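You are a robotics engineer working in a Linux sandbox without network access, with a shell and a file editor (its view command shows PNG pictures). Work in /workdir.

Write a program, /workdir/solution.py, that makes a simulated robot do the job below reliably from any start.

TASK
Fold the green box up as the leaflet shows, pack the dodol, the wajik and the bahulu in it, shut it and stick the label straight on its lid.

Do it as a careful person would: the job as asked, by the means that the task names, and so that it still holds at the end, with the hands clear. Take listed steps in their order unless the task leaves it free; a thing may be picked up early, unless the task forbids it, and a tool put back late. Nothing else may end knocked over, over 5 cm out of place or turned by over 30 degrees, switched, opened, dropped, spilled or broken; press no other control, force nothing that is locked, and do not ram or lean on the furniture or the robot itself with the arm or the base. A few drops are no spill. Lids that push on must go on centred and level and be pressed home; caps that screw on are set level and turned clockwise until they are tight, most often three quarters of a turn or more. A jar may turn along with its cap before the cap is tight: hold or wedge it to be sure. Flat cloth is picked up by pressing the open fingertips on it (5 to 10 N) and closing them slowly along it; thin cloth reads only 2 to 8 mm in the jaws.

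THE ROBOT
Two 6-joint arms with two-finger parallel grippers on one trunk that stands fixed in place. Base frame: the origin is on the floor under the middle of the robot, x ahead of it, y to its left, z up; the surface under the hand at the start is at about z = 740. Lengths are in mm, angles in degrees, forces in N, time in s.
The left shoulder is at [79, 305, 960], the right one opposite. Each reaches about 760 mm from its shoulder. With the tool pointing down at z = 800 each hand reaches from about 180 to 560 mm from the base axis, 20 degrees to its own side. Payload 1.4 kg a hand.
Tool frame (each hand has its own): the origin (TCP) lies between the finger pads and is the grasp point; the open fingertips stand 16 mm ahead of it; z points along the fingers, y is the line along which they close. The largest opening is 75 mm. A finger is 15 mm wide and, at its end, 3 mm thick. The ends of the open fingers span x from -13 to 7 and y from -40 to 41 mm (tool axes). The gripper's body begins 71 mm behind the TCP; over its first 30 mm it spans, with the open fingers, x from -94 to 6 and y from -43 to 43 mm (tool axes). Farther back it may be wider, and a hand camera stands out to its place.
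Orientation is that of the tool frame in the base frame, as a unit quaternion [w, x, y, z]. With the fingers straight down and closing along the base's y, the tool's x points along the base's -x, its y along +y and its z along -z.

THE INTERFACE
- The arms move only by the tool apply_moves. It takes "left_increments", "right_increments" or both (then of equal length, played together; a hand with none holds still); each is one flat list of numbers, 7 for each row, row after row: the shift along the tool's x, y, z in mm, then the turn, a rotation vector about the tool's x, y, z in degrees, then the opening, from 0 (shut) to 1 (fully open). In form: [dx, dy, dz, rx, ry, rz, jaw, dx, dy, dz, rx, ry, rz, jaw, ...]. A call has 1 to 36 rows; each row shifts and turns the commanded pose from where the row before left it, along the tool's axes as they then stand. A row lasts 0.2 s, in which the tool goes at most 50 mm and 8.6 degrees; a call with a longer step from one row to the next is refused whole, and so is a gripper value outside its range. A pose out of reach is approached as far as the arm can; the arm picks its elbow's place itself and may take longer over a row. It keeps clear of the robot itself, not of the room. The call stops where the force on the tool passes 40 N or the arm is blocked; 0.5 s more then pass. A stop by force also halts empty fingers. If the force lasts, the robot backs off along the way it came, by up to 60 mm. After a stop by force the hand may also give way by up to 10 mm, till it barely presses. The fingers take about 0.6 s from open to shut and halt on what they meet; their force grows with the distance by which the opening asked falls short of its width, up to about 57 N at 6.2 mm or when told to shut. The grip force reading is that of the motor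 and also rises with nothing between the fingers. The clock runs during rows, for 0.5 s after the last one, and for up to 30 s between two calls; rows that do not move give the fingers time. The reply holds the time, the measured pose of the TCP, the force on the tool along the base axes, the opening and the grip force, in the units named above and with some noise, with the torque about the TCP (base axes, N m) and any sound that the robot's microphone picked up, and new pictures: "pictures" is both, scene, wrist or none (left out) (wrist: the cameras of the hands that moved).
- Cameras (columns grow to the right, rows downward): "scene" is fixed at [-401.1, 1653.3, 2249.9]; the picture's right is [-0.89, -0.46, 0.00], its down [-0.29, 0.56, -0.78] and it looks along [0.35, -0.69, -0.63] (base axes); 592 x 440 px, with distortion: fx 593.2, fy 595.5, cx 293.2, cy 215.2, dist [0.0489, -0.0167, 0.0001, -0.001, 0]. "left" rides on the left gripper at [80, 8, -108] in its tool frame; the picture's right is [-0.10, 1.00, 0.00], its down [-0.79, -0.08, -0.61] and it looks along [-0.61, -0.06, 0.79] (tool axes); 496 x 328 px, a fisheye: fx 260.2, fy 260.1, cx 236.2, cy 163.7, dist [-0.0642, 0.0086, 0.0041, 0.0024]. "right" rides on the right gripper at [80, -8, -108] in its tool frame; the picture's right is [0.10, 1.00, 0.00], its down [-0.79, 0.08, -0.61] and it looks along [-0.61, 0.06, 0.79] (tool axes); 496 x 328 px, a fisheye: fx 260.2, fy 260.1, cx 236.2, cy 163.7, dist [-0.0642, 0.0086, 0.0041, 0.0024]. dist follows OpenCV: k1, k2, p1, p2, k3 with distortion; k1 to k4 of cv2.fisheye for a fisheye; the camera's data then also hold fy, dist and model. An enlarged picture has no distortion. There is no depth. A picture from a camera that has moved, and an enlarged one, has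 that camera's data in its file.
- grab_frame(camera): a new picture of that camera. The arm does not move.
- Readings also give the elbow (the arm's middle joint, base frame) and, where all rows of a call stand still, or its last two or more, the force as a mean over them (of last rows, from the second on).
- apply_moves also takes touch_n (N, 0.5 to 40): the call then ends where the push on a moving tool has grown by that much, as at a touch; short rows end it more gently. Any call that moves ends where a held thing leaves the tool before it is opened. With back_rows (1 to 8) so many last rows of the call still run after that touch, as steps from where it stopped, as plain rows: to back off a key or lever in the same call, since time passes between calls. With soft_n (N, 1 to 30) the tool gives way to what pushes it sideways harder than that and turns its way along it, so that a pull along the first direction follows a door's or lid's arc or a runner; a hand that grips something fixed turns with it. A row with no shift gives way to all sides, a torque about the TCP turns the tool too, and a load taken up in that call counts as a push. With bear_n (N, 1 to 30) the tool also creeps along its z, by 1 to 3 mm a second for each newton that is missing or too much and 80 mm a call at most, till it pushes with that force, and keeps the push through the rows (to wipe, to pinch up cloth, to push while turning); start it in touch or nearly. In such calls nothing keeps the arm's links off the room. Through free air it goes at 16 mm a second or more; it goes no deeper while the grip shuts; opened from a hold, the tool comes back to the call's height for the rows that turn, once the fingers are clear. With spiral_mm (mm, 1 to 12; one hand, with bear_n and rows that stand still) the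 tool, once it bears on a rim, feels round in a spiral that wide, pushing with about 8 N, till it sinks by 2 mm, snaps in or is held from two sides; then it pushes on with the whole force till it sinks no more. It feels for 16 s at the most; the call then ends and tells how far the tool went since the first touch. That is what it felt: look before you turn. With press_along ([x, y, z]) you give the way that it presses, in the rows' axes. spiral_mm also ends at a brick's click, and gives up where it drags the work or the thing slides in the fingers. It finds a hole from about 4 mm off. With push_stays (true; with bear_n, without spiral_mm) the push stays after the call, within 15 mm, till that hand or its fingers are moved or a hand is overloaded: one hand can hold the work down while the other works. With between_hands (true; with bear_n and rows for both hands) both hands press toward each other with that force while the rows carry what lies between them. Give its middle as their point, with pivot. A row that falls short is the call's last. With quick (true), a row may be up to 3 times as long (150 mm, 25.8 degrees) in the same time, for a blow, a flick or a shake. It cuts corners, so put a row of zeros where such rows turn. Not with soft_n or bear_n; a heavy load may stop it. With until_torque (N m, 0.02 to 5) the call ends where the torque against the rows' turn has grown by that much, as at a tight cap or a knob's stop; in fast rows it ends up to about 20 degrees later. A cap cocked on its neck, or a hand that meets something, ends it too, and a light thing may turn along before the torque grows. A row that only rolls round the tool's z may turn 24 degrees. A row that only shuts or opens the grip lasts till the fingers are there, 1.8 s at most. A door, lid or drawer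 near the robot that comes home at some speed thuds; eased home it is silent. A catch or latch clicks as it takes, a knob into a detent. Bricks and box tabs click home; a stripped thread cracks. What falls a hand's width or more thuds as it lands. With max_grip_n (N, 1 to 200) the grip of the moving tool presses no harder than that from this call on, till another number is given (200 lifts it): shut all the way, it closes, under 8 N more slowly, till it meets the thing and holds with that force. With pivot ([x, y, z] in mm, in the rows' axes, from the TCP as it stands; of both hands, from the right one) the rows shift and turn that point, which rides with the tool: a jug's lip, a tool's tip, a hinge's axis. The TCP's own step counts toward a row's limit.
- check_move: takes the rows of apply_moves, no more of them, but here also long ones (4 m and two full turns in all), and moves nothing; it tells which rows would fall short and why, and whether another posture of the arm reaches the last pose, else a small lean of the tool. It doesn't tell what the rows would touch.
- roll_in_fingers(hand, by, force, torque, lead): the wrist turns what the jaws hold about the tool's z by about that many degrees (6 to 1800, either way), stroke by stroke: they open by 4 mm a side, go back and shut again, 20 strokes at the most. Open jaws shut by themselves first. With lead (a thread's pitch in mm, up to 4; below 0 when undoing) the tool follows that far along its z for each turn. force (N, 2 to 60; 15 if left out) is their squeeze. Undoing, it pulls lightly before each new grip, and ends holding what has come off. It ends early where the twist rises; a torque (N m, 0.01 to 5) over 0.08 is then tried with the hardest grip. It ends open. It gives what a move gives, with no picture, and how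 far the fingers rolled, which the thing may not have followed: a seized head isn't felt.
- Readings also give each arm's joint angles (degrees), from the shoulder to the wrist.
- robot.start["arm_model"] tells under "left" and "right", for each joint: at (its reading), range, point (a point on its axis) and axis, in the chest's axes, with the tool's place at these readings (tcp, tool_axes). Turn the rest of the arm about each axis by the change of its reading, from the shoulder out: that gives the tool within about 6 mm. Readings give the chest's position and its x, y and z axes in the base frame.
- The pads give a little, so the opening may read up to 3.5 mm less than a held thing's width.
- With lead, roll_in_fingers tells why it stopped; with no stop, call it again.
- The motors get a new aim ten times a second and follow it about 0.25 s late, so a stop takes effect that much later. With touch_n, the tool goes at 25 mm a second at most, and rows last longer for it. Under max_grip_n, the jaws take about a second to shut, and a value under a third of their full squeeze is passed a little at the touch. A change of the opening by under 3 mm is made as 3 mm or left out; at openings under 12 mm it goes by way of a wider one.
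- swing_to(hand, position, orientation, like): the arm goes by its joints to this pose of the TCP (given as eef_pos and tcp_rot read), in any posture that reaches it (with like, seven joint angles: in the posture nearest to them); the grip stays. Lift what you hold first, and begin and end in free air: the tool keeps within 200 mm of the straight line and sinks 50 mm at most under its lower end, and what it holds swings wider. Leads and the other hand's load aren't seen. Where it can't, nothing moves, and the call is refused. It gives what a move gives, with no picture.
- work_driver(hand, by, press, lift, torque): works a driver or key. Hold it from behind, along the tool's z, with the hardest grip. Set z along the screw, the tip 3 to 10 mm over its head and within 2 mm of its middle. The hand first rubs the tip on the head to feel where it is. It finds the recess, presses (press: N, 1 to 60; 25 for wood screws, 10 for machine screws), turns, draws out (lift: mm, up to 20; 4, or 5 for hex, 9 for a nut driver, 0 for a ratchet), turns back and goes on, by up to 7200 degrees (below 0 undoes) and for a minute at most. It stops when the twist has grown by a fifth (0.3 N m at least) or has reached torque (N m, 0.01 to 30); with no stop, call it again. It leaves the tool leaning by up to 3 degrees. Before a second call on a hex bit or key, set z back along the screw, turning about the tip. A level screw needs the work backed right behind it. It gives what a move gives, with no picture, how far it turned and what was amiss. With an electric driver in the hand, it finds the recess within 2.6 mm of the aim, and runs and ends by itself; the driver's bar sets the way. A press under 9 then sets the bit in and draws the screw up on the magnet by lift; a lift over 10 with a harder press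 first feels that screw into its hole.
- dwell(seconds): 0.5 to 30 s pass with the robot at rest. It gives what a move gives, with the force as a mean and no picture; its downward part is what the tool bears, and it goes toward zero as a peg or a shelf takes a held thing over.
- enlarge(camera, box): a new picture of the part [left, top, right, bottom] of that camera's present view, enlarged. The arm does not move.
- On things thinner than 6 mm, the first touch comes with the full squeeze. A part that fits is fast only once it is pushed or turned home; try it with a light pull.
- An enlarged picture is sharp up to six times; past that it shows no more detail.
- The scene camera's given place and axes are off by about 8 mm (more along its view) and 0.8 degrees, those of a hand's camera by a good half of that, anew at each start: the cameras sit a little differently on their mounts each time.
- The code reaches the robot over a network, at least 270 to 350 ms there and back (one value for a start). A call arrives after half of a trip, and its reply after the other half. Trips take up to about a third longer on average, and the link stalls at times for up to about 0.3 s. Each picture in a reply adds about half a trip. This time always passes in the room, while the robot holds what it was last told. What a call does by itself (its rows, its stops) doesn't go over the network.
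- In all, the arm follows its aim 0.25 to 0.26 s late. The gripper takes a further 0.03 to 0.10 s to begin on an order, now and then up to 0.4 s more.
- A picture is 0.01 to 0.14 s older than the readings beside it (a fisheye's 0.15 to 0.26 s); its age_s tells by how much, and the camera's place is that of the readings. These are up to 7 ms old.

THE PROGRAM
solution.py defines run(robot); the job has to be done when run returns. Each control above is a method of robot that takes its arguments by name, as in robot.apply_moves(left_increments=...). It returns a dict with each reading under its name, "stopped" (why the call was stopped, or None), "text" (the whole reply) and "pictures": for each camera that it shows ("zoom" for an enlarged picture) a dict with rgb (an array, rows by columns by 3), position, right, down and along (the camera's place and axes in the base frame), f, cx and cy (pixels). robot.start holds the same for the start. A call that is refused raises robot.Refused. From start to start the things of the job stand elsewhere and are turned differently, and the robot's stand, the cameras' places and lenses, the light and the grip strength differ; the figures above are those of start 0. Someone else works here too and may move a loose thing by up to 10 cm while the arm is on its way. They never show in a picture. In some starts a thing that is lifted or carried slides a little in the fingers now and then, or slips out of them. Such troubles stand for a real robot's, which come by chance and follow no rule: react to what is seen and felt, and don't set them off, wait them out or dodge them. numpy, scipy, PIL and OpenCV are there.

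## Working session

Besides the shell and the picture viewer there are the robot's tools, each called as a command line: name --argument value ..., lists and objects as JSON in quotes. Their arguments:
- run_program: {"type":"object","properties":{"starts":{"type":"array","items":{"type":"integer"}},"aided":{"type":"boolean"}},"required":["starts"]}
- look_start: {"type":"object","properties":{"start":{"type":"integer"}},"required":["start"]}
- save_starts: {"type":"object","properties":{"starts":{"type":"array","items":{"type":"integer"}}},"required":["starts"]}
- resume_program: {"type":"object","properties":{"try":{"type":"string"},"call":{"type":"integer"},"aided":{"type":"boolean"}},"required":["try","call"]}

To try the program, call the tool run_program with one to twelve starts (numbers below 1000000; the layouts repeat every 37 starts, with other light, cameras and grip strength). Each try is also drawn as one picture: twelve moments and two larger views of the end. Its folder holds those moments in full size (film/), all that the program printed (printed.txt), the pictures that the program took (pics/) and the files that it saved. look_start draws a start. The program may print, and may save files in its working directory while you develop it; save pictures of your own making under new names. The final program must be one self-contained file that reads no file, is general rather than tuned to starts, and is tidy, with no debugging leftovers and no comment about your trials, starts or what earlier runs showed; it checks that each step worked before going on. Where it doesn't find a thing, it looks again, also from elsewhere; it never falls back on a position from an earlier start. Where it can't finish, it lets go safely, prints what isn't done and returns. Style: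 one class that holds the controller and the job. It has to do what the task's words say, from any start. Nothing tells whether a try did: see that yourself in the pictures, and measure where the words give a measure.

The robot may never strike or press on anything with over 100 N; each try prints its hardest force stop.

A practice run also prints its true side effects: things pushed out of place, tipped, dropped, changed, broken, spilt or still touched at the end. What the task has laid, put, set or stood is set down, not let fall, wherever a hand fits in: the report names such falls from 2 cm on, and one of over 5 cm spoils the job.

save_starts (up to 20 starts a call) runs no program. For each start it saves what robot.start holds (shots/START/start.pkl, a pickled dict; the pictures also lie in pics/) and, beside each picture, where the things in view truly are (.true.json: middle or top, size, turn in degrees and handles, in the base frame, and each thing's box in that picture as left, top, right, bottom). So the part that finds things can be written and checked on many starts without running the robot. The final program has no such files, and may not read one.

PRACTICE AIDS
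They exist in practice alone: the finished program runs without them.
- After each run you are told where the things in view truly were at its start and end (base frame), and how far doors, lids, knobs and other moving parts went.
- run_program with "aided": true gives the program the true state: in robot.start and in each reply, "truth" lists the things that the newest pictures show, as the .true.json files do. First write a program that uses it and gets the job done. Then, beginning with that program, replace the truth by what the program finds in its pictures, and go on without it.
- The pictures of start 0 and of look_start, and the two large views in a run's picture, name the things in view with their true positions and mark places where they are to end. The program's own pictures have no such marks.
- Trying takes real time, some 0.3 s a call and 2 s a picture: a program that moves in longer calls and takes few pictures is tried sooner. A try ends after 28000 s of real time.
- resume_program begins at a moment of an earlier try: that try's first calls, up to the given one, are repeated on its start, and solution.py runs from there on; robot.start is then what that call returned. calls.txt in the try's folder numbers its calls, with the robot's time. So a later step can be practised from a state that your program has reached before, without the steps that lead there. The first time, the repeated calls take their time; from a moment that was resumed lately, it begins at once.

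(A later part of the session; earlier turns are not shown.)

```bash
cd /workdir; cat src/50_pack.py src/60_work.py src/99_run.py
```

```text
    # ---------------------------------------------------------------- packing

    def sweet_step(self, title, name, places, costs, jaws, grips=None):
        """A hand comes down to a sweet at one of some places (box frame), changes its opening and goes up again."""
        leans, offsets = choices(GRIP_LEANS, GRIP_OFFSETS)
        k, grip = choices(range(len(places)), range(len(leans)) if grips is None else grips)
        lean = leans[grip]
        goals = places[k] @ placed(spin(Z, 90) @ spin(Y, 180 + lean), np.c_[0 * lean, offsets[grip], 3 + 0 * lean],
                                   np.c_[6.3 * np.sign(lean), 0 * lean, 0 * lean])
        lift = shift(0, 0, 85 if title == "put" else 55)
        step = self.step(f"{title} the {name}", self.put, costs[k] + abs(lean) / 4 + abs(offsets[grip]) / 3, (name, *self.packed),
                         above=[to(lift @ goals, jaw=jaws[0])], near=[to(shift(0, 0, 24) @ goals, step=25)], down=[to(goals, step=8)],
                         jaw=[to(jaw=jaws[1], rows=2)], up=[to(shift(0, 0, 24) @ goals, step=12), to(lift @ goals, step=25)])
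        step.grips, step.name = grip, name
        return step

    def takes(self, name, askew=False):
        """The jobs that take a sweet off the table, the best first. Askew, the fingers turn it as they close."""
        yaw, roll = choices((0, 16, -16, 32, -32), (0, 9, -9)) if askew else np.zeros((2, 1))
        turns = pose(spin(Z, yaw) @ spin(Y, roll), np.outer(abs(roll) / 2.6, Z))
        places = inv(self.box) @ self.things[name][1] @ np.vstack([turns, pose(spin(Z, 180)) @ turns])
        step = self.sweet_step("take", name, places, np.tile(abs(yaw) / 2 + abs(roll), 2), (OPEN if askew else 68, SWEET[0]))
        return sorted((job for h in HANDS for job in self.variants(step, h, self.box, 0, 90)), key=lambda job: job.cost)

    def take(self, job):
        """Takes a sweet with a light grip, after a last look at it from above."""
        h, name = job.hand, job.step.name
        planned, job.slip, job.holding = self.things[name][1], np.eye(4), False
        self.reach(h, self.box @ job.step.goals[job.index, 0], job.step.jaws[job.index, 0], job.body)
        view = self.shoot(h)
        seen = view.found.get(name)
        if seen is None and self.sweet_at(view, name, carry(planned, np.outer((-34, -27, 27, 34), Y) + SWEET * Z)).sum() > 1:
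            seen = planned
        if seen is None or norm(seen[:3, 3] - planned[:3, 3]) > 20:
            raise Snag(f"the {name} is not where it was")
        turn = wrap(2 * (heading(seen) - heading(planned))) / 2
        job.place = planar(*seen[:2, 3], heading(planned) + turn) @ inv(planned) @ self.box
        for phase in ("near", "down"):
            self.play(job, phase)
            self.settle(h)
        self.arms[h].load = 30
        self.play(job, "jaw", max_grip_n=SWEET_GRIP)
        self.await_jaws(h)
        self.note(name, None)
        self.check_grip(h, name)
        self.play(job, "up")
        self.check_grip(h, name)

    def check_grip(self, h, name):
        if not SWEET[0] - 8 < self.width(h) < SWEET[0] + 5:
            self.arms[h].load = 0
            raise Snag(f"the {name} is not in the fingers")

    def sweet_at(self, view, name, points):
        """Whether a view shows a sweet's wrapper at each of some points."""
        return sample(np.float32(self.wrappers(view)[name]), project(view.camera, carry(inv(self.eye(view)), points)), 0) > 0.5

    def slipped(self, job, view):
        """How far the sweet has slid along itself in the fingers, from where its nearer end is seen."""
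        h, step = job.hand, job.step
        sweet = self.where(h) @ inv(step.goals[job.index, 2]) @ step.places[job.index]
        way = np.sign(carry(inv(sweet), self.eye(view)[:3, 3])[1])
        offs = np.arange(-18.0, 19)
        height = SWEET[2] * (abs(carry(inv(sweet), self.eye(view)[:3, 3])[1]) < SWEET[1] / 2)
        seen = self.sweet_at(view, step.name, carry(sweet, np.outer(way * (SWEET[1] / 2 + offs), Y) + height * Z))
        return sweet[:3, 1] * way * (offs[seen].max() + 0.5 if seen.any() else 0)

    def put(self, job):
        """Sets down the sweet that a hand carries."""
        h, a = job.hand, self.arms[job.hand]
        self.begin(job)
        self.check_grip(h, job.step.name)
        job.place = shift(-self.slipped(job, self.shoot(h)) * (1, 1, 0)) @ job.place
        self.play(job, "near")
        self.settle(h)
        self.check_grip(h, job.step.name)
        self.play(job, "down")
        self.move({h: to(force=-1.5 * Z, rows=2)})
        self.note(job.step.name, job.place @ job.step.places[job.index] @ shift(0, 0, -job.step.places[job.index, 2, 3]))
        a.load = 0
        self.play(job, "jaw")
        self.play(job, "up")

    def put_step(self, name, places, costs, takes):
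        """The step that sets a sweet down at one of some places, with the grips by which it can be taken."""
        places = np.vstack([places, places @ pose(spin(Z, 180))])
        grips = sorted({job.step.grips[job.index] for job in takes})
        step = self.sweet_step("put", name, places, np.tile(costs, 2), (SWEET[0], SWEET[0] + 9), grips)
        step.places = np.repeat(places, len(grips), 0)
        for h in HANDS:
            step.gaps[h][~np.isin(step.grips, [job.step.grips[job.index] for job in takes if job.hand == h])] = -1
        return step

    def free_spots(self):
        """Poses (box frame) on the free table near the left arm, and their costs."""
        x, y, yaw = choices(np.arange(self.table_edge + 80, 520, 45), range(120, 500, 45), range(0, 180, 45))
        places = planar(x, y, yaw)
        blocks = [*self.obstacles.values(), *self.box_slabs().values(), block(self.box, np.array([200, 110, 3]))]
        room = np.min([box_distance(carry(inv(frame), places[:, :3, 3] + 30 * Z), low - 200 * Z, high) for frame, low, high in blocks], 0)
        costs = abs(np.hypot(x - 60, y - 300) - 360) / 10 - np.minimum(room, 130) / 4
        best = np.argsort(costs + 999 * (room < 55))[:16]
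        return inv(self.box) @ places[best], costs[best]

    def shift_sweet(self, take, put):
        """Takes a sweet and sets it down. If that fails with it still held, sets it down on the table."""
        try:
            self.take(take)
            put.step.run(put)
        except Snag as snag:
            if self.arms[take.hand].load:
                with suppress(Snag):
                    self.check_grip(take.hand, take.step.name)
            self.recover(snag)
            self.inspect(take.hand, {})
            for step in (put.step, self.put_step(take.step.name, *self.free_spots(), [take])) * 2:
                step.gaps[take.hand][step.grips != take.step.grips[take.index]], step.gaps[OTHER[take.hand]][:] = -1, -1
                job = self.arms[take.hand].load and self.arrange(step, self.box)
                with suppress(Snag):
                    job and self.put(job)

    def spread_step(self, x):
        """Shut fingers go down between the sweets and open, to make room for one more."""
        y, flip, lean = choices((4, 14, -6), (1, -1), (0, 12, -12, 24, -24))
        goals = placed(spin(Z, 90 * flip) @ spin(Y, 180 + lean), np.c_[x + 0 * y, y, 8 + 0 * y],
                       np.c_[6.3 * np.sign(lean) - 4, 0 * y, 0 * y])
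        return self.step("make room", self.play_all, abs(lean) / 4 + abs(y - 4), tuple(SWEETS), above=[to(shift(0, 0, 80) @ goals, jaw=OPEN)],
                         near=[to(jaw=0, rows=3), to(shift(0, 0, 22) @ goals, step=25)], down=[to(goals, step=8)],
                         spread=[to(jaw=jaw, rows=2) for jaw in (20, 32, 44, 56)] + [to(jaw=40, rows=2), to(shift(0, 0, 80) @ goals)])

    def play_all(self, job):
        self.begin(job)
        for phase in list(job.step.phases)[1:]:
            self.play(job, phase, max_grip_n=200)
            if phase == "near":
                self.settle(job.hand)

    def pack(self, name):
        """One try at bringing a sweet into the box, or a step toward it. Tells whether it was there already."""
        if name in self.packed:
            return True
        if self.packed:
            self.view_inside()
        xs = np.arange(-34.0, 35)
        ends = [carry(spot, np.outer((-42, 0, 42), Y))[:, 0] for other, spot in self.packed.items() if other != name]
        room = np.min([abs(xs[:, None] - end).min(1) - SWEET[0] / 2 for end in ends] or [99 - xs], 0)
        x, room = xs[room.argmax()], room.max()
        if 6 < room < 30 and self.failures.get("make room", 0) < 3:
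            self.advance([(0, self.spread_step(x))])
            return
        self.seek(name)
        if name in self.packed:
            return
        takes = self.takes(name)
        slot = planar(x, 3, 0, 2 * HALF_CARD + SWEET[2] * (room < 26))
        step = takes and self.put_step(name, slot[None], np.zeros(1), takes)
        if not step or max(step.gaps[h].max() for h in HANDS) <= 0:
            takes = takes or self.takes(name, askew=True)
            if not takes:
                self.obstacles[name] = block(self.things[name][1], np.array([170, 170, 200]))
                step = self.spread_step(0)
                return self.advance([(0, step)], move=True)
            step = self.put_step(name, *self.free_spots(), takes[:6])
        put = self.arrange(step, self.box)
        if not put:
            return self.advance([(0, step)], move=True)
        self.shift_sweet(next(job for job in takes if job.hand == put.hand and job.step.grips[job.index] == step.grips[put.index]), put)
        self.seek(name)

    # ---------------------------------------------------------------- shutting

    def shut_step(self, tilt):
        """The rear finger swings the lid over; the front one bends the tuck in behind the front wall."""
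        spot, flip, lean = choices((0, 30, -30, 55, -55), (1, -1), (0, 14, -14, 28, -28))
        x, start = X * flip[:, None], self.angles["lid"]
        turns = spin(X, tilt) @ aimed(-Z * cos(lean[:, None]) + x * sin(lean[:, None]), x)
        across, down = spin(X, tilt) @ Y, spin(X, tilt) @ -Z

        def at(lid, radius, tuck=None, clear=0, up=0, press=1.0, **more):
            angles = {"lid": lid, "tuck": tuck or self.angles["tuck"]}
            frames = self.folded(angles)
            along, normal = frames["lid"][:3, 1], frames["tuck"][:3, 2]
            corner = carry(frames["lid"], self.panels["tuck"].hinge * Y + HALF_CARD * Y)
            rear = corner + radius * (down if along @ across > 0 else -along)
            jaw = (rear - corner) @ normal / (across @ normal) if tuck else OPEN
            tip = np.c_[-6.3 * np.sign(lean), np.sign(turns[:, 1, 1]) * jaw / 2, 0 * lean]
            return to(placed(turns, rear + across * clear + Z * up + X * spot[:, None], tip), jaw=jaw, at=tip, angles=angles,
                      force=frames["lid"][:3, 2] * press, **more)

        def radius(lid):
            return np.interp(lid, (-45, 30), (22, 42))

        first = min(start, 40)
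        step = self.step(
            "shut the lid", self.shut, abs(lean) / 4 + abs(spot) / 12 + abs(tilt - 14) / 3, ("lid", "tuck"), True,
            above=[at(first, radius(first), None, 8, 70, 0)],
            over=[at(first, radius(first), None, 8, 0, 0)] + [at(lid, radius(lid)) for lid in np.linspace(first, 44, 2 + int((44 - first) / 13))],
            tuck=[at(46, 42, 100, rows=3), at(48, 42, 118, rows=3)],
            down=[at(lid, 42, tuck, rows=2) for lid, tuck in ((54, 118), (60, 118), (66, 116), (71, 110))],
            home=[at(73, 38, rows=3), at(82, 28, rows=2), at(90, 22, press=3, rows=2), at(90, 22, press=14, rows=3), to(rows=2)],
            leave=[at(90, 22, press=0, rows=2), at(90, 22, None, 0, 60, 0)])
        step.after, step.disturbs, step.hold = {"lid": 90}, ["tuck"], 10.0
        return step

    def shut(self, job):
        self.begin(job)
        self.hold(job)
        for phase in ("over", "tuck", "down", "home", "leave"):
            self.play(job, phase, max_grip_n=200)
            if phase == "tuck":
                self.settle(job.hand)
        self.end(job)

    def press_step(self, title, points, force):
        """Shut fingertips press straight down on some points, one after the other."""
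        turns, tilts = uprights()
        ways = []
        for point in points:
            ways += [to(pose(turns, point + 9 * Z), force=0 * Z, rows=2), to(pose(turns, point), force=-2 * Z),
                     to(force=-force * Z, rows=2), to(rows=2), to(pose(turns, point + 9 * Z), force=0 * Z, rows=2)]
        return self.step(title, self.play_all, tilts / 3, tuple(self.panels), above=[to(pose(turns, points[0] + 70 * Z), jaw=OPEN)],
                         near=[to(jaw=0, rows=3), to(pose(turns, points[0] + 15 * Z))], press=ways,
                         leave=[to(pose(turns, points[-1] + 70 * Z))])

    def shut_lid(self):
        """One try at shutting the lid, at a place where it can then be labelled. Tells whether it was shut already."""
        if self.angles["lid"] > 86:
            return True
        if self.angles["lid"] > 72 and not self.failures.get("press the lid home"):
            steps = [self.press_step("press the lid home", [LID - 40 * Y + x * X for x in (0, 55, -55)], 15)]
            steps[0].after = {"lid": 90}
        else:
            steps, needs = [self.shut_step(tilt) for tilt in (14, 4)], [self.lay_step(self.peels())]
            for step in steps:
                step.needs = needs
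            self.failures.pop("press the lid home", 0)
        self.advance([(0, step) for step in steps])

    # ---------------------------------------------------------------- labelling

    @staticmethod
    def label_grips(places):
        """Poses of a hand that holds the end of a label at some places; their slopes, and which finger is below."""
        k, slope, flip = choices(range(len(places)), (45, 35, 55, 65), (1, -1))
        turns = aimed(Y * cos(slope[:, None]) - Z * sin(slope[:, None]), X * flip[:, None])
        return places[k], pose(turns, -LABEL_GRIP * Y), slope, flip

    def peel_step(self):
        """A hand pinches the end of the label that stands out from the feeder, and draws the label off."""
        places, grips, slopes, flips = self.label_grips((inv(self.box) @ self.things["label"][1])[None])
        step = self.step("peel the label", self.peel, abs(slopes - 40) / 2, ("label", "feeder"),
                         above=[to(places @ grips @ shift(0, 0, -60), jaw=44)], near=[to(places @ grips @ shift(0, 0, -25))],
                         on=[to(places @ grips)], pinch=[to(jaw=22, rows=2), to(places @ grips @ shift(0, 0, -1), jaw=0, rows=4)],
                         off=[to(places @ shift(0, -back, up) @ grips, step=6) for back, up in ((6, 8), (18, 30), (30, 85))])
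        step.flips = flips
        return step

    def peels(self):
        step = self.peel_step()
        return sorted((job for h in HANDS for job in self.variants(step, h, self.box, 0, 8)), key=lambda job: job.cost)

    def peel(self, job):
        h = job.hand
        job.place, job.slip, job.holding = self.box, np.eye(4), False
        self.reach(h, self.box @ job.step.goals[job.index, 0], job.step.jaws[job.index, 0], job.body)
        for phase in ("near", "on"):
            self.play(job, phase)
            self.settle(h)
        self.play(job, "pinch", max_grip_n=200)
        self.play(job, "off")

    def lay_step(self, peels, middle=LID):
        """The label's free end is set on the lid and the rest lowered after it; the other hand holds it while the fingers leave."""
        places, grips, slopes, flips = self.label_grips(planar(*middle[:2], np.array([0, 180]), middle[2]))
        free = LABEL[1] / 2 + LABEL_GRIP

        def at(angle, up=0, back=0, jaw=0, **more):
            lifts = np.c_[0 * slopes, free * (1 - cos(angle)) - back + jaw / 2 * sin(slopes),
                          free * sin(angle) + up + (3 + jaw / 2) * cos(slopes)]
            return to(places @ shift(lifts) @ grips, jaw=jaw, **more)

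        step = self.step("lay the label", self.lay, abs(slopes - 45) / 2, tuple(self.panels), True,
                         above=[at(slopes, 40)], near=[at(slopes, 12)],
                         down=[at(slopes * share, step=6) for share in (1, 0.75, 0.5, 0.25, 0)] + [to(force=-2 * Z, rows=2)],
                         leave=[at(0 * slopes, 1, 0, 20, force=0 * Z, rows=3), at(0 * slopes, 3, 34, 20, step=5), at(0 * slopes, 60, 50, 20)])
        step.spots, step.hold = [middle + (x, y, 0) for x in (0, 14, -14) for y in (-22, -10, 10, 22)], 7.0
        step.held_from = -4
        for h in HANDS:
            step.gaps[h][~np.isin(flips, [job.step.flips[job.index] for job in peels if job.hand == h])] = -1
        step.flips = flips
        return step

    def lay(self, job):
        self.begin(job)
        self.play(job, "near")
        self.settle(job.hand)
        self.play(job, "down")
        with suppress(Snag):
            self.hold(job)
        self.play(job, "leave")
        self.end(job)

    def label_on_lid(self, middle=LID):
        """The label's pose in the box frame, if it is seen lying on the lid."""
        view = self.view_of("right", self.box @ shift(middle), np.r_[LABEL * 1.5, 0], (190, 260))
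        if view and self.look("right", view):
            place = self.spot_label(view, carry(self.box, middle), 45, True)
            return None if place is None else inv(self.box) @ place
        return None

    def stick_label(self, middle=LID):
        """One try at taking the label to the lid and rubbing it on. Tells whether it is there."""
        self.seek_label()
        peels = self.peels()
        lay = self.arrange(self.lay_step(peels, middle), self.box)
        if not lay:
            raise Snag("the label can't be brought to the lid")
        self.peel(next(job for job in peels if job.hand == lay.hand and job.step.flips[job.index] == lay.step.flips[lay.index]))
        self.lay(lay)
        place = self.label_on_lid(middle)
        if place is not None:
            spots = carry(place, [(x, y, 0) for x, y in ((0, 0), (-19, 29), (19, 29), (19, 0), (19, -29), (-19, -29), (-19, 0))])
            self.advance([(0, self.press_step("press the label on", spots, 7))])
        return place is not None

    # ---------------------------------------------------------------- the job

    def get_bearings(self):
        """Learns the errors of both arms from the flat blank, and finds the table's edge and the things."""
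        views = [self.prepare(h, self.robot.start["pictures"][h]) for h in HANDS]
        for view in views:
            self.fit_mount(view)
            self.look(view.hand, view)
        for h in HANDS:
            self.park(OTHER[h])
            views += self.calibrate(h, 9)
            colours = np.vstack([view.rgb[::6, ::6].reshape(-1, 3) for view in views if view.hand == h])
            self.arms[h].white = np.median(colours[colours.min(1) > np.percentile(colours.min(1), 60)], 0)
        self.table_edge = self.find_table_edge(views)
        back = max(self.table_edge + 460, carry(self.box, self.edges.points)[:, 0].max())
        self.obstacles["leaflet"] = (planar(back, 0, 0) @ pose(spin(Y, 20)), np.array([0, -600, 0]), np.array([200, 600, 300]))
        for view in views:
            self.notice(view)
            if view.hand == "right" and "label" not in self.things:
                self.note_label(view)
        self.seek_label()
        for name in SWEETS:
            if name not in self.things:
                self.seek(name)

    def persist(self, lack, one_try, tries):
        """Repeats a stage until it finds that it is done."""
        for _ in range(tries):
            try:
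                if one_try():
                    return
            except Snag as snag:
                self.recover(snag)
                self.inspect("left", {})
        raise Snag(lack)

    def work(self):
        try:
            self.get_bearings()
            self.persist("the box is not folded", self.fold_tray, 75)
            for name in SWEETS:
                self.persist(f"the {name} is not packed", lambda: self.pack(name), 12)
            self.persist("the lid is not shut", self.shut_lid, 10)
            self.persist("the label is not on the lid", self.stick_label, 5)
            self.persist("the lid has not stayed shut", self.shut_lid, 3)
            print("done")
        except Snag as snag:
            print("not done:", snag)
        for h in HANDS:
            with suppress(Snag):
                self.arms[h].load = 0
                self.travel(h, shift(0, 0, 60) @ self.arms[h].goal, OPEN)
                self.park(h)


def run(robot):
    Packer(robot).work()
```

```bash
cd /workdir; cat dry.py; cat dr.sh; cat t7.py; cat v/dry_c.txt
```

```text
import glob, pickle, sys, time, os, json, re, traceback
os.environ['OPENBLAS_NUM_THREADS']='1'
exec(''.join(open(f).read() for f in sorted(glob.glob('/workdir/src/[0-8]*.py'))))
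np.set_printoptions(precision=0, suppress=True, linewidth=200)
EDGE={9:144,22:224,21:189,8:193,19:223}
class Dry(Packer):
    """Kinematics only."""
    def send(s, orders, **o): s.clock += .2*max(map(len,orders.values()))+.9
    def wait(s, t): s.clock += t
    def joints(s, h): return s.arms[h].q if hasattr(s.arms[h],'q') else Packer.joints(s,h)
    def width(s, h): return 46 if s.arms[h].load else max(s.arms[h].jaw, 2)
    def settle(s,*a,**k): s.clock += 1.5
    def adjust(s): pass
    def shoot(s, h): s.clock += .6; return SimpleNamespace(hand=h,q=s.arms[h].q,found={k:v[1] for k,v in s.things.items()})
    def look(s,*a,**k): return None
    def slipped(s,*a): return 0*Z
    def seek(s, name): s.clock += 5; return
    def seek_label(s): s.clock += 5
    def await_jaws(s, h): s.clock += 1
    def view_inside(s): s.clock += 5
    def persist(s, lack, f, n):
        if 'dodol' in lack or 'not shut' in lack: pickle.dump(s.__dict__|dict(get_bearings=None), open(f'/workdir/sim/out/dry{s.n}_{lack.split()[1]}.pkl','wb'))
        if lack.split()[1] == STOP: raise Snag('stop')
        if s.skip and s.skip not in lack: return
        s.skip=None; Packer.persist(s, lack, f, n)
    def label_on_lid(s, m): return shift(m) if s.log[-1].startswith('lay') else None
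    def begin(s, job):
        t=job.step.title
        s.log.append('>%d,%d,%d'%tuple(np.r_[job.way[-1,:2,3],heading(job.way[-1])]) if hasattr(job,'way') else re.sub(r' from.*','',t).replace('left ','l').replace('right ','r').replace('lever ','L').replace('fold ','F').replace('push ','P').replace(' the ','').replace(' ','').replace('wing','w').replace('inner','i').replace('front','f').replace('back','b').replace('ear','e').replace('tuck','t'))
        Packer.begin(s, job); s.ok=True
    def recover(s, e): s.log.append('!'+str(e).split()[-1]); s.ok=False; Packer.recover(s,e)
    def inspect(s, h, after, disturbed=()):
        s.clock += 3
        if s.ok:
            s.angles.update(after)
            if any('outer' in k and v>85 for k,v in after.items()): s.angles.update({k:90 for k in s.angles if 'ear' in k and k.split()[0] in list(after)[0]},front=88,back=88)
            if len(s.log)>1 and s.log[-1]=='makeroom':
                for k,v in s.packed.items(): s.packed[k]=planar(np.sign(v[0,3])*54,3,0,3)
            if 'ear' not in s.log[-1] and s.log[-1][0] in '>F': s.box_places.append(s.box_places[-1]+s.random.normal(0,1,3)*(6,6,2))
        s.ok=False
def load(n, seed=0):
    st=pickle.load(open(f'/workdir/shots/{n}/start.pkl','rb')); p=Dry(SimpleNamespace(start=st)); p.log=[]; p.clock=95; p.ok=False; p.random=np.random.default_rng(seed)
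    T={t['name']:t for f in glob.glob(f'/workdir/shots/{n}/pics/*.true.json') for t in json.load(open(f))['things']}
    p.box_places=[np.r_[T['green box']['centre'][:2],T['green box']['yaw']]]
    for i,k in enumerate(SWEETS): t=T.get(k,dict(centre=[300+110*i,480],yaw=40*i)); p.note(k,planar(*t['centre'][:2],t['yaw']))
    t=T.get('label',dict(centre=[400,-380],yaw=-90)); L=planar(*t['centre'][:2],t['yaw']); p.note('label',L@shift(0,0,75)); p.note('feeder',L@shift(0,44,0))
    floor=carry(p.box,np.c_[p.panels['floor'].outline,np.zeros(4)])[:,0].min()
    p.table_edge=EDGE.get(n,min(floor-25,260,min(v[1][0,3] for v in p.things.values())-60))
    p.obstacles['leaflet']=(planar(max(p.table_edge+460,carry(p.box,p.edges.points)[:,0].max()),0,0)@pose(spin(Y,20)),np.array([0,-600,0]),np.array([200,600,300]))
    p.get_bearings=lambda:None; p.T=T; p.n=n; p.skip=None
    return p
def again(n, stage):
    p=Dry.__new__(Dry); p.__dict__.update(pickle.load(open(f'/workdir/sim/out/dry{n}_{stage}.pkl','rb'))); p.get_bearings=lambda:None; p.skip=stage; p.log=[]; p.clock=0; return p
FROM, STOP = (sys.argv[2:]+['-','-'])[:2]
def print(*a, **k): p.log.append(' '.join(map(str,a))) if 'again' not in a[0] else 0
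if __name__=='__main__':
  for n in eval(sys.argv[1]):
    p=load(n%37,n) if FROM=='-' else again(n,FROM); t=time.time(); b=p.box_places[0]
    try: p.work()
    except Exception: p.log.append(traceback.format_exc()[-400:])
    sys.stdout.write(f"{n} {b} edge {p.table_edge:.0f} | {len(p.log)} steps {sum(x[0]=='>' for x in p.log)} slides {p.clock:.0f}s cpu {time.time()-t:.0f} | {re.sub(r'(( [^ ]+){1,4}?)\1{2,}',r'\1 ...',' '+' '.join(p.log))}\n"); sys.stdout.flush()
#!/bin/bash
# dr.sh "starts" from stop
cd /workdir; python3 -c "print(*$1,sep='\n')" | xargs -P2 -I{} python3 dry.py "[{}]" $2 $3 > v/dry.txt 2>&1; sort -n v/dry.txt
import sys; sys.argv=['x']; exec(open('dry.py').read().split("if __name__")[0])
P=__import__('builtins').print
p=again(2,'dodol'); peels=p.peels()
for k in SWEETS: p.obstacles.pop(k)
s=p.shut_step(14)
for v in (0,5,10,15,20,25,30,35):
  P(v,s.goals[v,0,:3,2]*10,[(k,n,int(g)) for k,sl in enumerate(s.slabs) for n in sl if (g:=p.gap(p.hand_balls('left',s.goals[v,k],s.jaws[v,k]),{n:sl[n]},s.touch))<=0])
p.angles.update(lid=90); l=p.lay_step(peels); P(len(p.holders(l).goals))
for yaw in (-135,-90,90):
  for x in (370,430,490):
    B=planar(x,50,yaw); P(yaw,x,[(int(l.flips[j.index]),(l.goals[j.index,0,:3,2]*10).round().tolist()) for j in p.variants(l,'right',B,0,12)], len(p.variants(l.holders,'left',B,0,24)))
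```

```bash
cd /workdir; for i in $(seq 40); do if pgrep -f dry.py >/dev/null; then python3 -c "import time; time.sleep(3)"; else break; fi; done; sort -n v/dry.txt | cut -c1-330; cat src/15_room.py
```

```text
0 [ 363.  128. -136.] edge 209 | 30 steps 6 slides 903s cpu 83 |  Lli Fli Lf Ff Lt Ft >356,170,169 Llw Flw >376,162,-179 Lrw Frw Prw >426,171,-153 Lri Fri lidb bwall Plfe Prfe Prbe >406,157,-146 Plbe raiseleft >398,161,-135 rollleft >395,137,-121 raiseright rollright not done: stop
1 [222. 133. -87.] edge 138 | 30 steps 6 slides 915s cpu 73 |  Lt Ft >338,41,-38 Lri Fri Lf Ff Llw Flw Lrw Frw Frw >328,69,-75 Lli Fli lidb bwall Plfe Plbe Prfe >326,65,-67 >318,83,-79 Prbe raiseleft >336,105,-95 rollleft raiseright >346,98,-113 rollright not done: stop
3 [425. -61.  50.] edge 260 | 31 steps 5 slides 892s cpu 69 |  Lli Fli Lf Ff Lrw Frw Frw >414,24,129 Llw Flw Plw >430,18,127 Lri Fri >439,36,137 Lt Ft Ft lidb >474,36,124 bwall Prfe Prbe >446,39,90 Plfe Plbe raiseleft rollleft raiseright rollright not done: stop
5 [461.  50. 141.] edge 162 | 25 steps 1 slides 801s cpu 43 |  Lf Ff Lt Ft Lri Fri Llw Flw Lrw Frw Prw >359,24,-115 Lli Fli lidb bwall Plfe Plbe Prfe Prbe raiseleft rollleft raiseright rollright not done: stop
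6 [ 251.  -17. -112.] edge 139 | 38 steps 4 slides 898s cpu 77 |  Lli Fli Lt Ft >359,11,-179 Lf Ff Llw Flw >371,7,-177 Lrw Frw Prw !is ... >344,0,-105 Lri Fri lidb bwall Plfe Plbe Prfe Prbe raiseleft rollleft raiseright >374,-7,-88 rollright not done: stop
7 [438. -87.  -5.] edge 191 | 28 steps 3 slides 858s cpu 56 |  Lf Ff Lt Ft Lli Fli >412,-138,18 Llw Lrw Frw Frw Flw Plw >374,-104,-38 Lri Fri lidb bwall Plfe Plbe Prfe Prbe raiseleft >373,-99,-52 rollleft raiseright rollright not done: stop
11 [ 369.  140. -171.] edge 160 | 66 steps 4 slides 1116s cpu 179 |  Lli Lf Ff Lt Ft Lrw Frw Frw Fli >378,111,176 Llw Flw !is ... >399,121,-141 Lri Fri lidb bwall Plfe Plbe Prfe Prbe raiseleft raiseright >399,113,-136 rollleft >388,118,-122 rollright not done: stop
12 [389.  88.  53.] edge 260 | 27 steps 3 slides 821s cpu 58 |  Lli Fli Lri Fri Lf Ff >446,73,51 Lt Ft Ft Llw Lrw Frw Flw lidb >480,69,61 bwall Plfe Prbe >438,52,86 Plbe Prfe raiseleft rollleft raiseright rollright not done: stop
13 [419.  20. 156.] edge 260 | 27 steps 2 slides 837s cpu 49 |  Lf Ff Lt Ft Llw Flw Flw Lrw Frw Prw >401,-22,-125 Lli Fli Lri Fri lidb bwall Plfe Prfe Prbe >391,-54,-121 Plbe raiseleft rollleft raiseright rollright not done: stop
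16 [541.  69. 121.] edge 260 | 27 steps 4 slides 837s cpu 65 |  Lt Ft Llw Flw Lrw Frw Lri Fri >425,62,112 Lf Ff >454,-10,45 Lli Fli lidb >458,17,62 bwall Plfe Prbe >424,56,77 Plbe Prfe raiseleft rollleft raiseright rollright not done: stop
18 [440. -18. -63.] edge 260 | 30 steps 6 slides 911s cpu 66 |  Lf Ff Lli Fli >436,52,168 Lt Ft Lrw Frw Prw >443,55,161 Llw Flw >469,34,168 Lri Fri lidb >450,17,-156 bwall Plfe Prfe >384,43,-132 Plbe Prbe raiseleft rollleft raiseright >417,45,-135 rollright not done: stop
20 [367.  59. -65.] edge 251 | 27 steps 3 slides 841s cpu 70 |  Lli Fli Lri Fri Lf Ff >428,-6,3 Lt Ft Llw Flw Plw Lrw Frw lidb >418,24,-14 bwall Plbe Prfe Plfe >399,9,-62 Prbe raiseleft rollleft raiseright rollright not done: stop
21 [324. -73. -74.] edge 189 | 29 steps 5 slides 904s cpu 52 |  Lri Fri >261,-118,-90 Lt Llw Flw Ft >276,-96,-97 Lli Fli >396,-5,-147 Lf Ff Lrw Frw Prw lidb bwall Plfe Prfe Prbe >361,-11,-133 Plbe raiseleft rollleft raiseright >386,7,-124 rollright not done: stop
22 [305. -53. -88.] edge 224 | 28 steps 4 slides 852s cpu 62 |  Lli Fli Lri Fri >384,-39,-170 Lf Ff Lt Ft Llw Lrw Frw Prw Flw lidb bwall Plfe Prfe >400,-35,133 Plbe >442,-32,101 Prbe raiseleft rollleft >423,-60,108 raiseright rollright not done: stop
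24 [444. -63.  10.] edge 174 | 29 steps 4 slides 899s cpu 61 |  Lf Ff Lt Ft Llw Flw Plw Lrw Frw Frw >379,-14,-42 >371,-20,-41 Lri Fri >412,-16,-41 Lli Fli lidb bwall Plfe Prfe >370,-10,-51 Plbe Prbe raiseleft rollleft raiseright rollright not done: stop
25 [ 420.    9. -116.] edge 260 | 30 steps 6 slides 868s cpu 86 |  Lli Fli Lf Ff Lri Fri >427,-41,-179 Lt Ft Llw Lrw Frw Prw Flw lidb >411,-23,176 >409,-17,-171 bwall Plfe Prfe >415,-16,131 Plbe >415,-36,98 >413,-24,92 Prbe raiseleft rollleft raiseright rollright not done: stop
26 [441.  28. -94.] edge 260 | 28 steps 3 slides 870s cpu 72 |  Lli Fli Lri Fri Lf Ff Pf >407,71,172 Lt Ft Llw Lrw Frw Prw Flw lidb >390,49,-166 bwall Plfe Prfe >393,68,-117 Plbe Prbe raiseleft rollleft raiseright rollright not done: stop

    # ---------------------------------------------------------------- clearance

    def build_gripper(self):
        """Balls (x, y, z, radius) that fill the shut fingers and the rest of the left hand."""
        finger, rim = [], []
        for depth in (2, 7, 13, 20, 28, 37, 47, 58, 70):
            r = np.interp(depth, (0, 28, 66), (1.5, 3.6, 11.5))
            back = -6.5 - 0.85 * depth + r
            row = np.linspace(back, 6.5 - r, 2 + int((6 - back) / max(2 * r, 11)))
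            finger += [(x, r, -depth, r) for x in row]
            rim += [depth in (2, 37, 70) and x in (row[0], row[-1]) for x in row]
        palm = [(x, y, -96, 14) for x in (-80, -56, -32, -8) for y in (-30, -10, 10, 30)]
        rest = [(-44, 0, z, 31) for z in (-136, -161, -186)] + [(x, 5, -142, 7) for x in (0, 20, 40, 60)] + [(86, 8, -135, 16)]
        self.fingers = np.vstack([finger, np.array(finger) * (1, -1, 1, 1)])
        self.hand = np.vstack([self.fingers, palm, rest])
        self.radii = np.r_[self.hand[:, 3], 31, 29, 35, 35, [32] * 6]
        self.rim = np.flatnonzero(rim * 2 + [abs(ball[1]) > 20 for ball in palm] + [True] * (len(rest) + 9) + [False])

    def hand_balls(self, h, goal, jaw):
        """Centres of the balls that fill a hand."""
        opening = np.sign(self.hand[:, 1]) * (np.arange(len(self.hand)) < len(self.fingers))
        return carry(goal, self.hand[:, :3] * (1, SIDE[h], 1)
                     + Y * (opening * SIDE[h] * np.asarray(jaw)[..., None] / 2)[..., None])

    def balls(self, h, q, jaw):
        """Centres of the balls that fill an arm, in its own reckoning."""
        tool, points, axes = self.chain(self.arms[h], q)
        wrist = carry(tool, (-44, 0, -183))
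        out = unit(points[..., 4, :] - wrist)
        more = [wrist + out * 45, wrist + out * 68] + [points[..., 3, :] + axes[..., 3, :] * d for d in (12, -12)]
        more += [points[..., 3, :] + (points[..., 2, :] - points[..., 3, :]) * t for t in np.linspace(0.2, 1, 5)]
        more.append(points[..., 1, :])
        return np.concatenate([self.hand_balls(h, tool, jaw), np.stack(more, -2)], -2)

    def true_balls(self, h, q, jaw):
        a = self.arms[h]
        return carry(self.base(a, a.learnt), self.balls(h, q + a.learnt[:6] + a.learnt[18:] * self.torques(a, q), jaw))

    def body(self, h, q, jaw, push=0):
        """An arm's balls as the robot reckons them from its orders, and as they truly are."""
        return np.stack([self.balls(h, q + push * (SOFTNESS + GIVE), jaw), self.true_balls(h, q, jaw)], -3)

    def stance(self, h):
        a = self.arms[h]
        return self.body(h, a.q, a.jaw, a.push)

    def slabs(self, angles=None, place=np.eye(4)):
        """The panels that stand off the table and the sweets in the box, as slabs (pose, low corner, high corner)."""
        return {**{name: (place @ fold, np.r_[panel.outline.min(0), 0], np.r_[panel.outline.max(0), 2 * HALF_CARD])
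                   for (name, panel), fold in zip(self.panels.items(), self.folded(angles).values())
                   if (panel.outline @ fold[2, :2]).max() + fold[2, 3] > 8},
                **{name: block(place @ spot, SWEET) for name, spot in self.packed.items()}}

    def box_slabs(self):
        return self.slabs(place=self.box) if self.box_places else {}

    def gap(self, centres, slabs, touch=()):
        """What balls have to spare from slabs. The fingers may come nearer, and may touch some."""
        is_finger = np.arange(centres.shape[-2]) < len(self.fingers)
        spare, gaps = self.radii[:len(is_finger)] + np.where(is_finger, 2, 7), np.full(centres.shape[:-2], 99.0)
        for name, (place, low, high) in slabs.items():
            first = len(self.fingers) if name in touch else 0
            distance = box_distance(carry(inv(place), centres[..., first:, :]), low, high)
            gaps = np.minimum(gaps, (distance - spare[first:]).min(-1))
        return gaps

    def room(self, body, touch=()):
        """What an arm has to spare from the robot's trunk and mast, its own shoulder, the table and the things that stand about."""
        true, count = body[..., 1, :, :], len(self.fingers)
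        trunk = (box_distance(body[..., self.rim, :], *PLATE) - self.radii[self.rim]).min(-1) - (25, 8)
        above = true[..., 2] - self.radii - TABLE
        table = np.minimum(above[..., count:].min(-1) - 7, np.where(above[..., :count].min(-1) < -4, -9, 99))
        hand, (elbow, shoulder) = self.rim[:-9], np.moveaxis(body[..., 0, -2:, None, :], -3, 0)
        offs, along = body[..., 0, hand, :] - shoulder, unit(elbow - shoulder)
        own = norm(offs - along * np.maximum(dot(offs, along), 0)[..., None]) - self.radii[hand] - 62
        return np.min([trunk.min(-1), table, own.min(-1), true[..., 0].min(-1, where=abs(true[..., 1]) < 90, initial=200) - 95,
                       self.gap(true, self.obstacles, touch)], 0)

    def apart(self, one, other):
        """What two arms have to spare from each other."""
        p, q, radii = one[..., self.rim, :], other[..., self.rim, :], self.radii[self.rim]
        square = dot(p, p)[..., None] + dot(q, q)[..., None, :] - 2 * p @ np.swapaxes(q, -1, -2)
        return ((np.sqrt(np.maximum(square, 0)) - radii - radii[:, None]).min((-1, -2)) - (29, 12)).min(-1)

    def between(self, a, start, end, step=38):
        """Rows of joint angles that lead evenly from one posture to another."""
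        poses = self.chain(a, np.linspace(start, end, 9))[0]
        steps = six(inv(poses[:-1]) @ poses[1:])
        count = int(8 * max(norm(steps[:, 3:]).max() / step, norm(steps[:, :3]).max() / 8)) + 1
        return np.linspace(start, end, count + 1)[1:]

    def route(self, h, goal, jaw):
        """Rows of joint angles that take a hand to a pose through free air, or None."""
        a, other = self.arms[h], self.stance(OTHER[h])
        slabs = self.box_slabs()
        end = self.motor_angles(h, goal)[0]

        def room(q):
            body = self.body(h, np.stack([q, q], 1), np.array([jaw, a.jaw]))
            true = body[..., 1, :, :]
            return np.min([self.room(body), self.apart(body, other), self.gap(true, slabs) - a.load,
                           true[..., 2].min(-1) - TABLE - 12 - a.load], (0, 2))

        def tries():
            for ups in (0, 0), (0, 50), (50, 0), (50, 50), (50, 120), (120, 50), (120, 120), (200, 200):
                yield [shift(0, 0, up) @ p for p, up in zip((a.goal, goal), ups) if up]
            for back in 40, 90:
                yield [a.goal @ shift(0, 0, -back), goal @ shift(0, 0, -back)]
            for _ in range(150):
                ends = [[p @ shift(0, 0, -self.random.uniform(20, 110)), shift(0, 0, self.random.uniform(20, 70)) @ p][self.random.integers(2)]
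                        for p in (a.goal, goal)]
                via = shift(self.random.normal(0, 70, 3) + (0, 40 * SIDE[h], 70))
                yield [p for p in (ends[0], via @ ends[0], via @ ends[1], ends[1]) if self.random.random() < 0.7]

        first, last = room(np.array([a.q, end]))
        best, best_spare = None, -99
        for k, vias in enumerate(tries()):
            stops, spare = self.motor_angles(h, np.array([*vias, goal]))
            if spare[:-1].min(initial=9) < 0:
                continue
            path = np.vstack([self.between(a, p, q, 19) for p, q in zip([a.q, *stops], stops)])
            count = np.arange(len(path))
            spare = (room(path) - np.min([first + count * 1.5, last + count[::-1] * 1.5, 13.5 + 0 * count], 0)).min()
            if spare > best_spare:
                best, best_spare = stops, spare
            if best_spare > -1.5 - k / 13:
                return np.vstack([self.between(a, p, q) for p, q in zip([a.q, *best], best)])
        return None

    def travel(self, h, goal, jaw=None):
        a = self.arms[h]
        jaw = a.jaw if jaw is None else jaw
        path = self.route(h, goal, jaw)
        if path is None:
            raise Snag(f"the {h} hand has no free way")
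        a.goal, a.jaw, a.effort, a.push, orders = goal, jaw, np.zeros(7), np.zeros(6), []
        for q in path:
            a.q, a.sense = q, np.clip(a.sense + (q - a.q) / 0.25, -1, 1)
            orders.append(self.order(a))
        self.send({h: orders})

    def park(self, h):
        goal = pose(aimed(-Z, (-1, -0.3 * SIDE[h], 0)), (260, 420 * SIDE[h], 930))
        if norm(self.arms[h].goal[:3, 3] - goal[:3, 3]) > 40:
            self.travel(h, goal)

    def reach(self, h, goal, jaw=None, body=None):
        """Brings a hand to a pose, with the other one out of the way of it and of its work."""
        jaw = self.arms[h].jaw if jaw is None else jaw
        body = self.body(h, self.motor_angles(h, goal)[0], jaw) if body is None else body
        if self.apart(body, self.stance(OTHER[h])).min() < 25 or self.route(h, goal, jaw) is None:
            self.park(OTHER[h])
        self.travel(h, goal, jaw)
```

```bash
cd /workdir; python3 - <<'E'
from ed import edit
edit('50_pack.py', ("return np.interp(lid, (-45, 30), (22, 42))", "return np.interp(lid, (-50, 30), (13, 42))"),
 ("[middle + (x, y, 0) for x in (0, 14, -14) for y in (-22, -10, 10, 22)]", "[middle + (x, y, 0) for x in (0, 16, -16) for y in (-32, -22, 22, 32)]"))
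E
cat > t7.py <<'E'
import sys; sys.argv=['x']; exec(open('dry.py').read().split("if __name__")[0])
P=__import__('builtins').print
p=again(2,'dodol'); peels=p.peels()
for k in SWEETS: p.obstacles.pop(k)
P({k:int(v) for k,v in p.angles.items()})
S=[p.shut_step(14),p.shut_step(4)]
for s in S: P((s.gaps['left']>0).sum(), len(s.costs['left']), len(p.holders(s).goals))
for yaw in range(-180,180,30):
  P(yaw,[[ (lambda j: j and j.hand[0]+str(int(j.cost)))(p.arrange(s,planar(x,y,yaw))) for s in S] for x in (340,400,460) for y in (0,80)])
p.angles.update(lid=90); l=p.lay_step(peels); P(len(p.holders(l).goals), [(j.hand,j.step.flips[j.index]) for j in peels])
for yaw in range(-180,0,15):
  P(yaw,[(lambda j: j and j.hand[0]+str(int(j.cost)))(p.arrange(l,planar(x,y,yaw))) for x in (340,400,460) for y in (-60,20,100)], [len(p.variants(l,'right',planar(x,20,yaw),0,12)) for x in (340,400,460)])
E
time python3 t7.py
```

```text
{'floor': 0, 'front': 88, 'back': 88, 'lid': -68, 'tuck': 81, 'left front ear': 90, 'left back ear': 90, 'left outer': 90, 'left top': 90, 'left inner': 90, 'left wing': 87, 'right front ear': 90, 'right back ear': 90, 'right outer': 90, 'right top': 90, 'right inner': 90, 'right wing': 87}
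14 50 74
16 50 74
-180 [[None, None], [None, None], [None, None], [None, None], [None, None], [None, None]]
-150 [[None, None], [None, None], [None, 'r-39'], [None, None], [None, None], [None, None]]
-120 [['r-34', 'r-32'], [None, 'l-37'], ['r-41', None], ['l-42', None], [None, None], [None, None]]
-90 [[None, 'r-24'], [None, 'l-25'], ['l-41', None], ['l-43', 'l-38'], [None, None], [None, None]]
-60 [['l-34', 'l-32'], ['l-34', 'l-38'], ['l-41', None], ['l-41', None], [None, None], [None, None]]
-30 [[None, None], ['l-20', 'l-30'], [None, 'l-39'], [None, None], [None, None], [None, None]]
0 [[None, None], [None, None], [None, None], [None, None], [None, None], [None, None]]
30 [['r-35', 'r-23'], [None, None], [None, None], [None, None], [None, None], [None, None]]
60 [[None, 'l-40'], [None, 'l-42'], ['r-41', 'r-41'], ['r-41', 'r-40'], [None, 'r-32'], [None, None]]
90 [[None, None], [None, None], [None, 'r-41'], [None, 'l-44'], [None, None], [None, None]]
120 [[None, 'r-40'], [None, 'l-34'], ['l-41', 'l-41'], [None, 'l-41'], [None, 'l-32'], [None, None]]
150 [['l-35', 'l-23'], ['l-31', 'l-32'], [None, None], [None, None], [None, None], [None, None]]
2178 [('right', np.int64(1)), ('right', np.int64(-1)), ('right', np.int64(1)), ('right', np.int64(-1)), ('right', np.int64(-1)), ('right', np.int64(1)), ('right', np.int64(-1)), ('right', np.int64(1))]
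-180 ['r-70', 'r-70', 'r-75', 'r-54', 'r-70', 'r-75', 'r-66', 'r-75', 'r-75'] [4, 4, 3]
-165 ['r-70', 'r-75', 'r-75', 'r-70', 'r-70', 'r-70', 'r-58', None, None] [4, 4, 0]
-150 ['r-69', 'r-75', 'r-75', 'r-54', None, None, None, None, None] [4, 0, 0]
-135 [None, 'r-50', None, None, None, None, None, None, None] [1, 0, 0]
-120 [None, None, None, None, None, None, None, None, None] [3, 2, 0]
-105 [None, None, None, None, 'r-64', None, 'r-36', None, None] [3, 4, 3]
-90 ['r-51', 'r-60', 'r-59', 'r-48', 'r-66', None, None, 'r-57', 'r-65'] [3, 4, 4]
-75 ['r-42', 'r-54', 'r-54', 'r-63', 'r-69', 'r-68', 'r-53', 'r-68', 'r-67'] [2, 4, 8]
-60 ['r-60', 'r-64', 'r-58', 'r-63', 'r-74', 'r-74', 'r-61', 'r-66', 'r-72'] [5, 8, 8]
-45 ['r-56', 'r-66', 'r-67', 'r-60', 'r-74', 'r-69', 'r-65', 'r-66', 'r-74'] [5, 8, 8]
-30 ['r-74', 'r-75', 'r-71', 'r-75', 'r-74', 'r-74', 'r-66', 'r-74', 'r-74'] [7, 8, 8]
-15 ['r-75', 'r-75', 'r-75', 'r-75', 'r-74', 'r-75', 'r-66', 'r-75', 'r-74'] [4, 4, 4]
real	0m21.645s
user	0m21.401s
sys	0m0.115s
```

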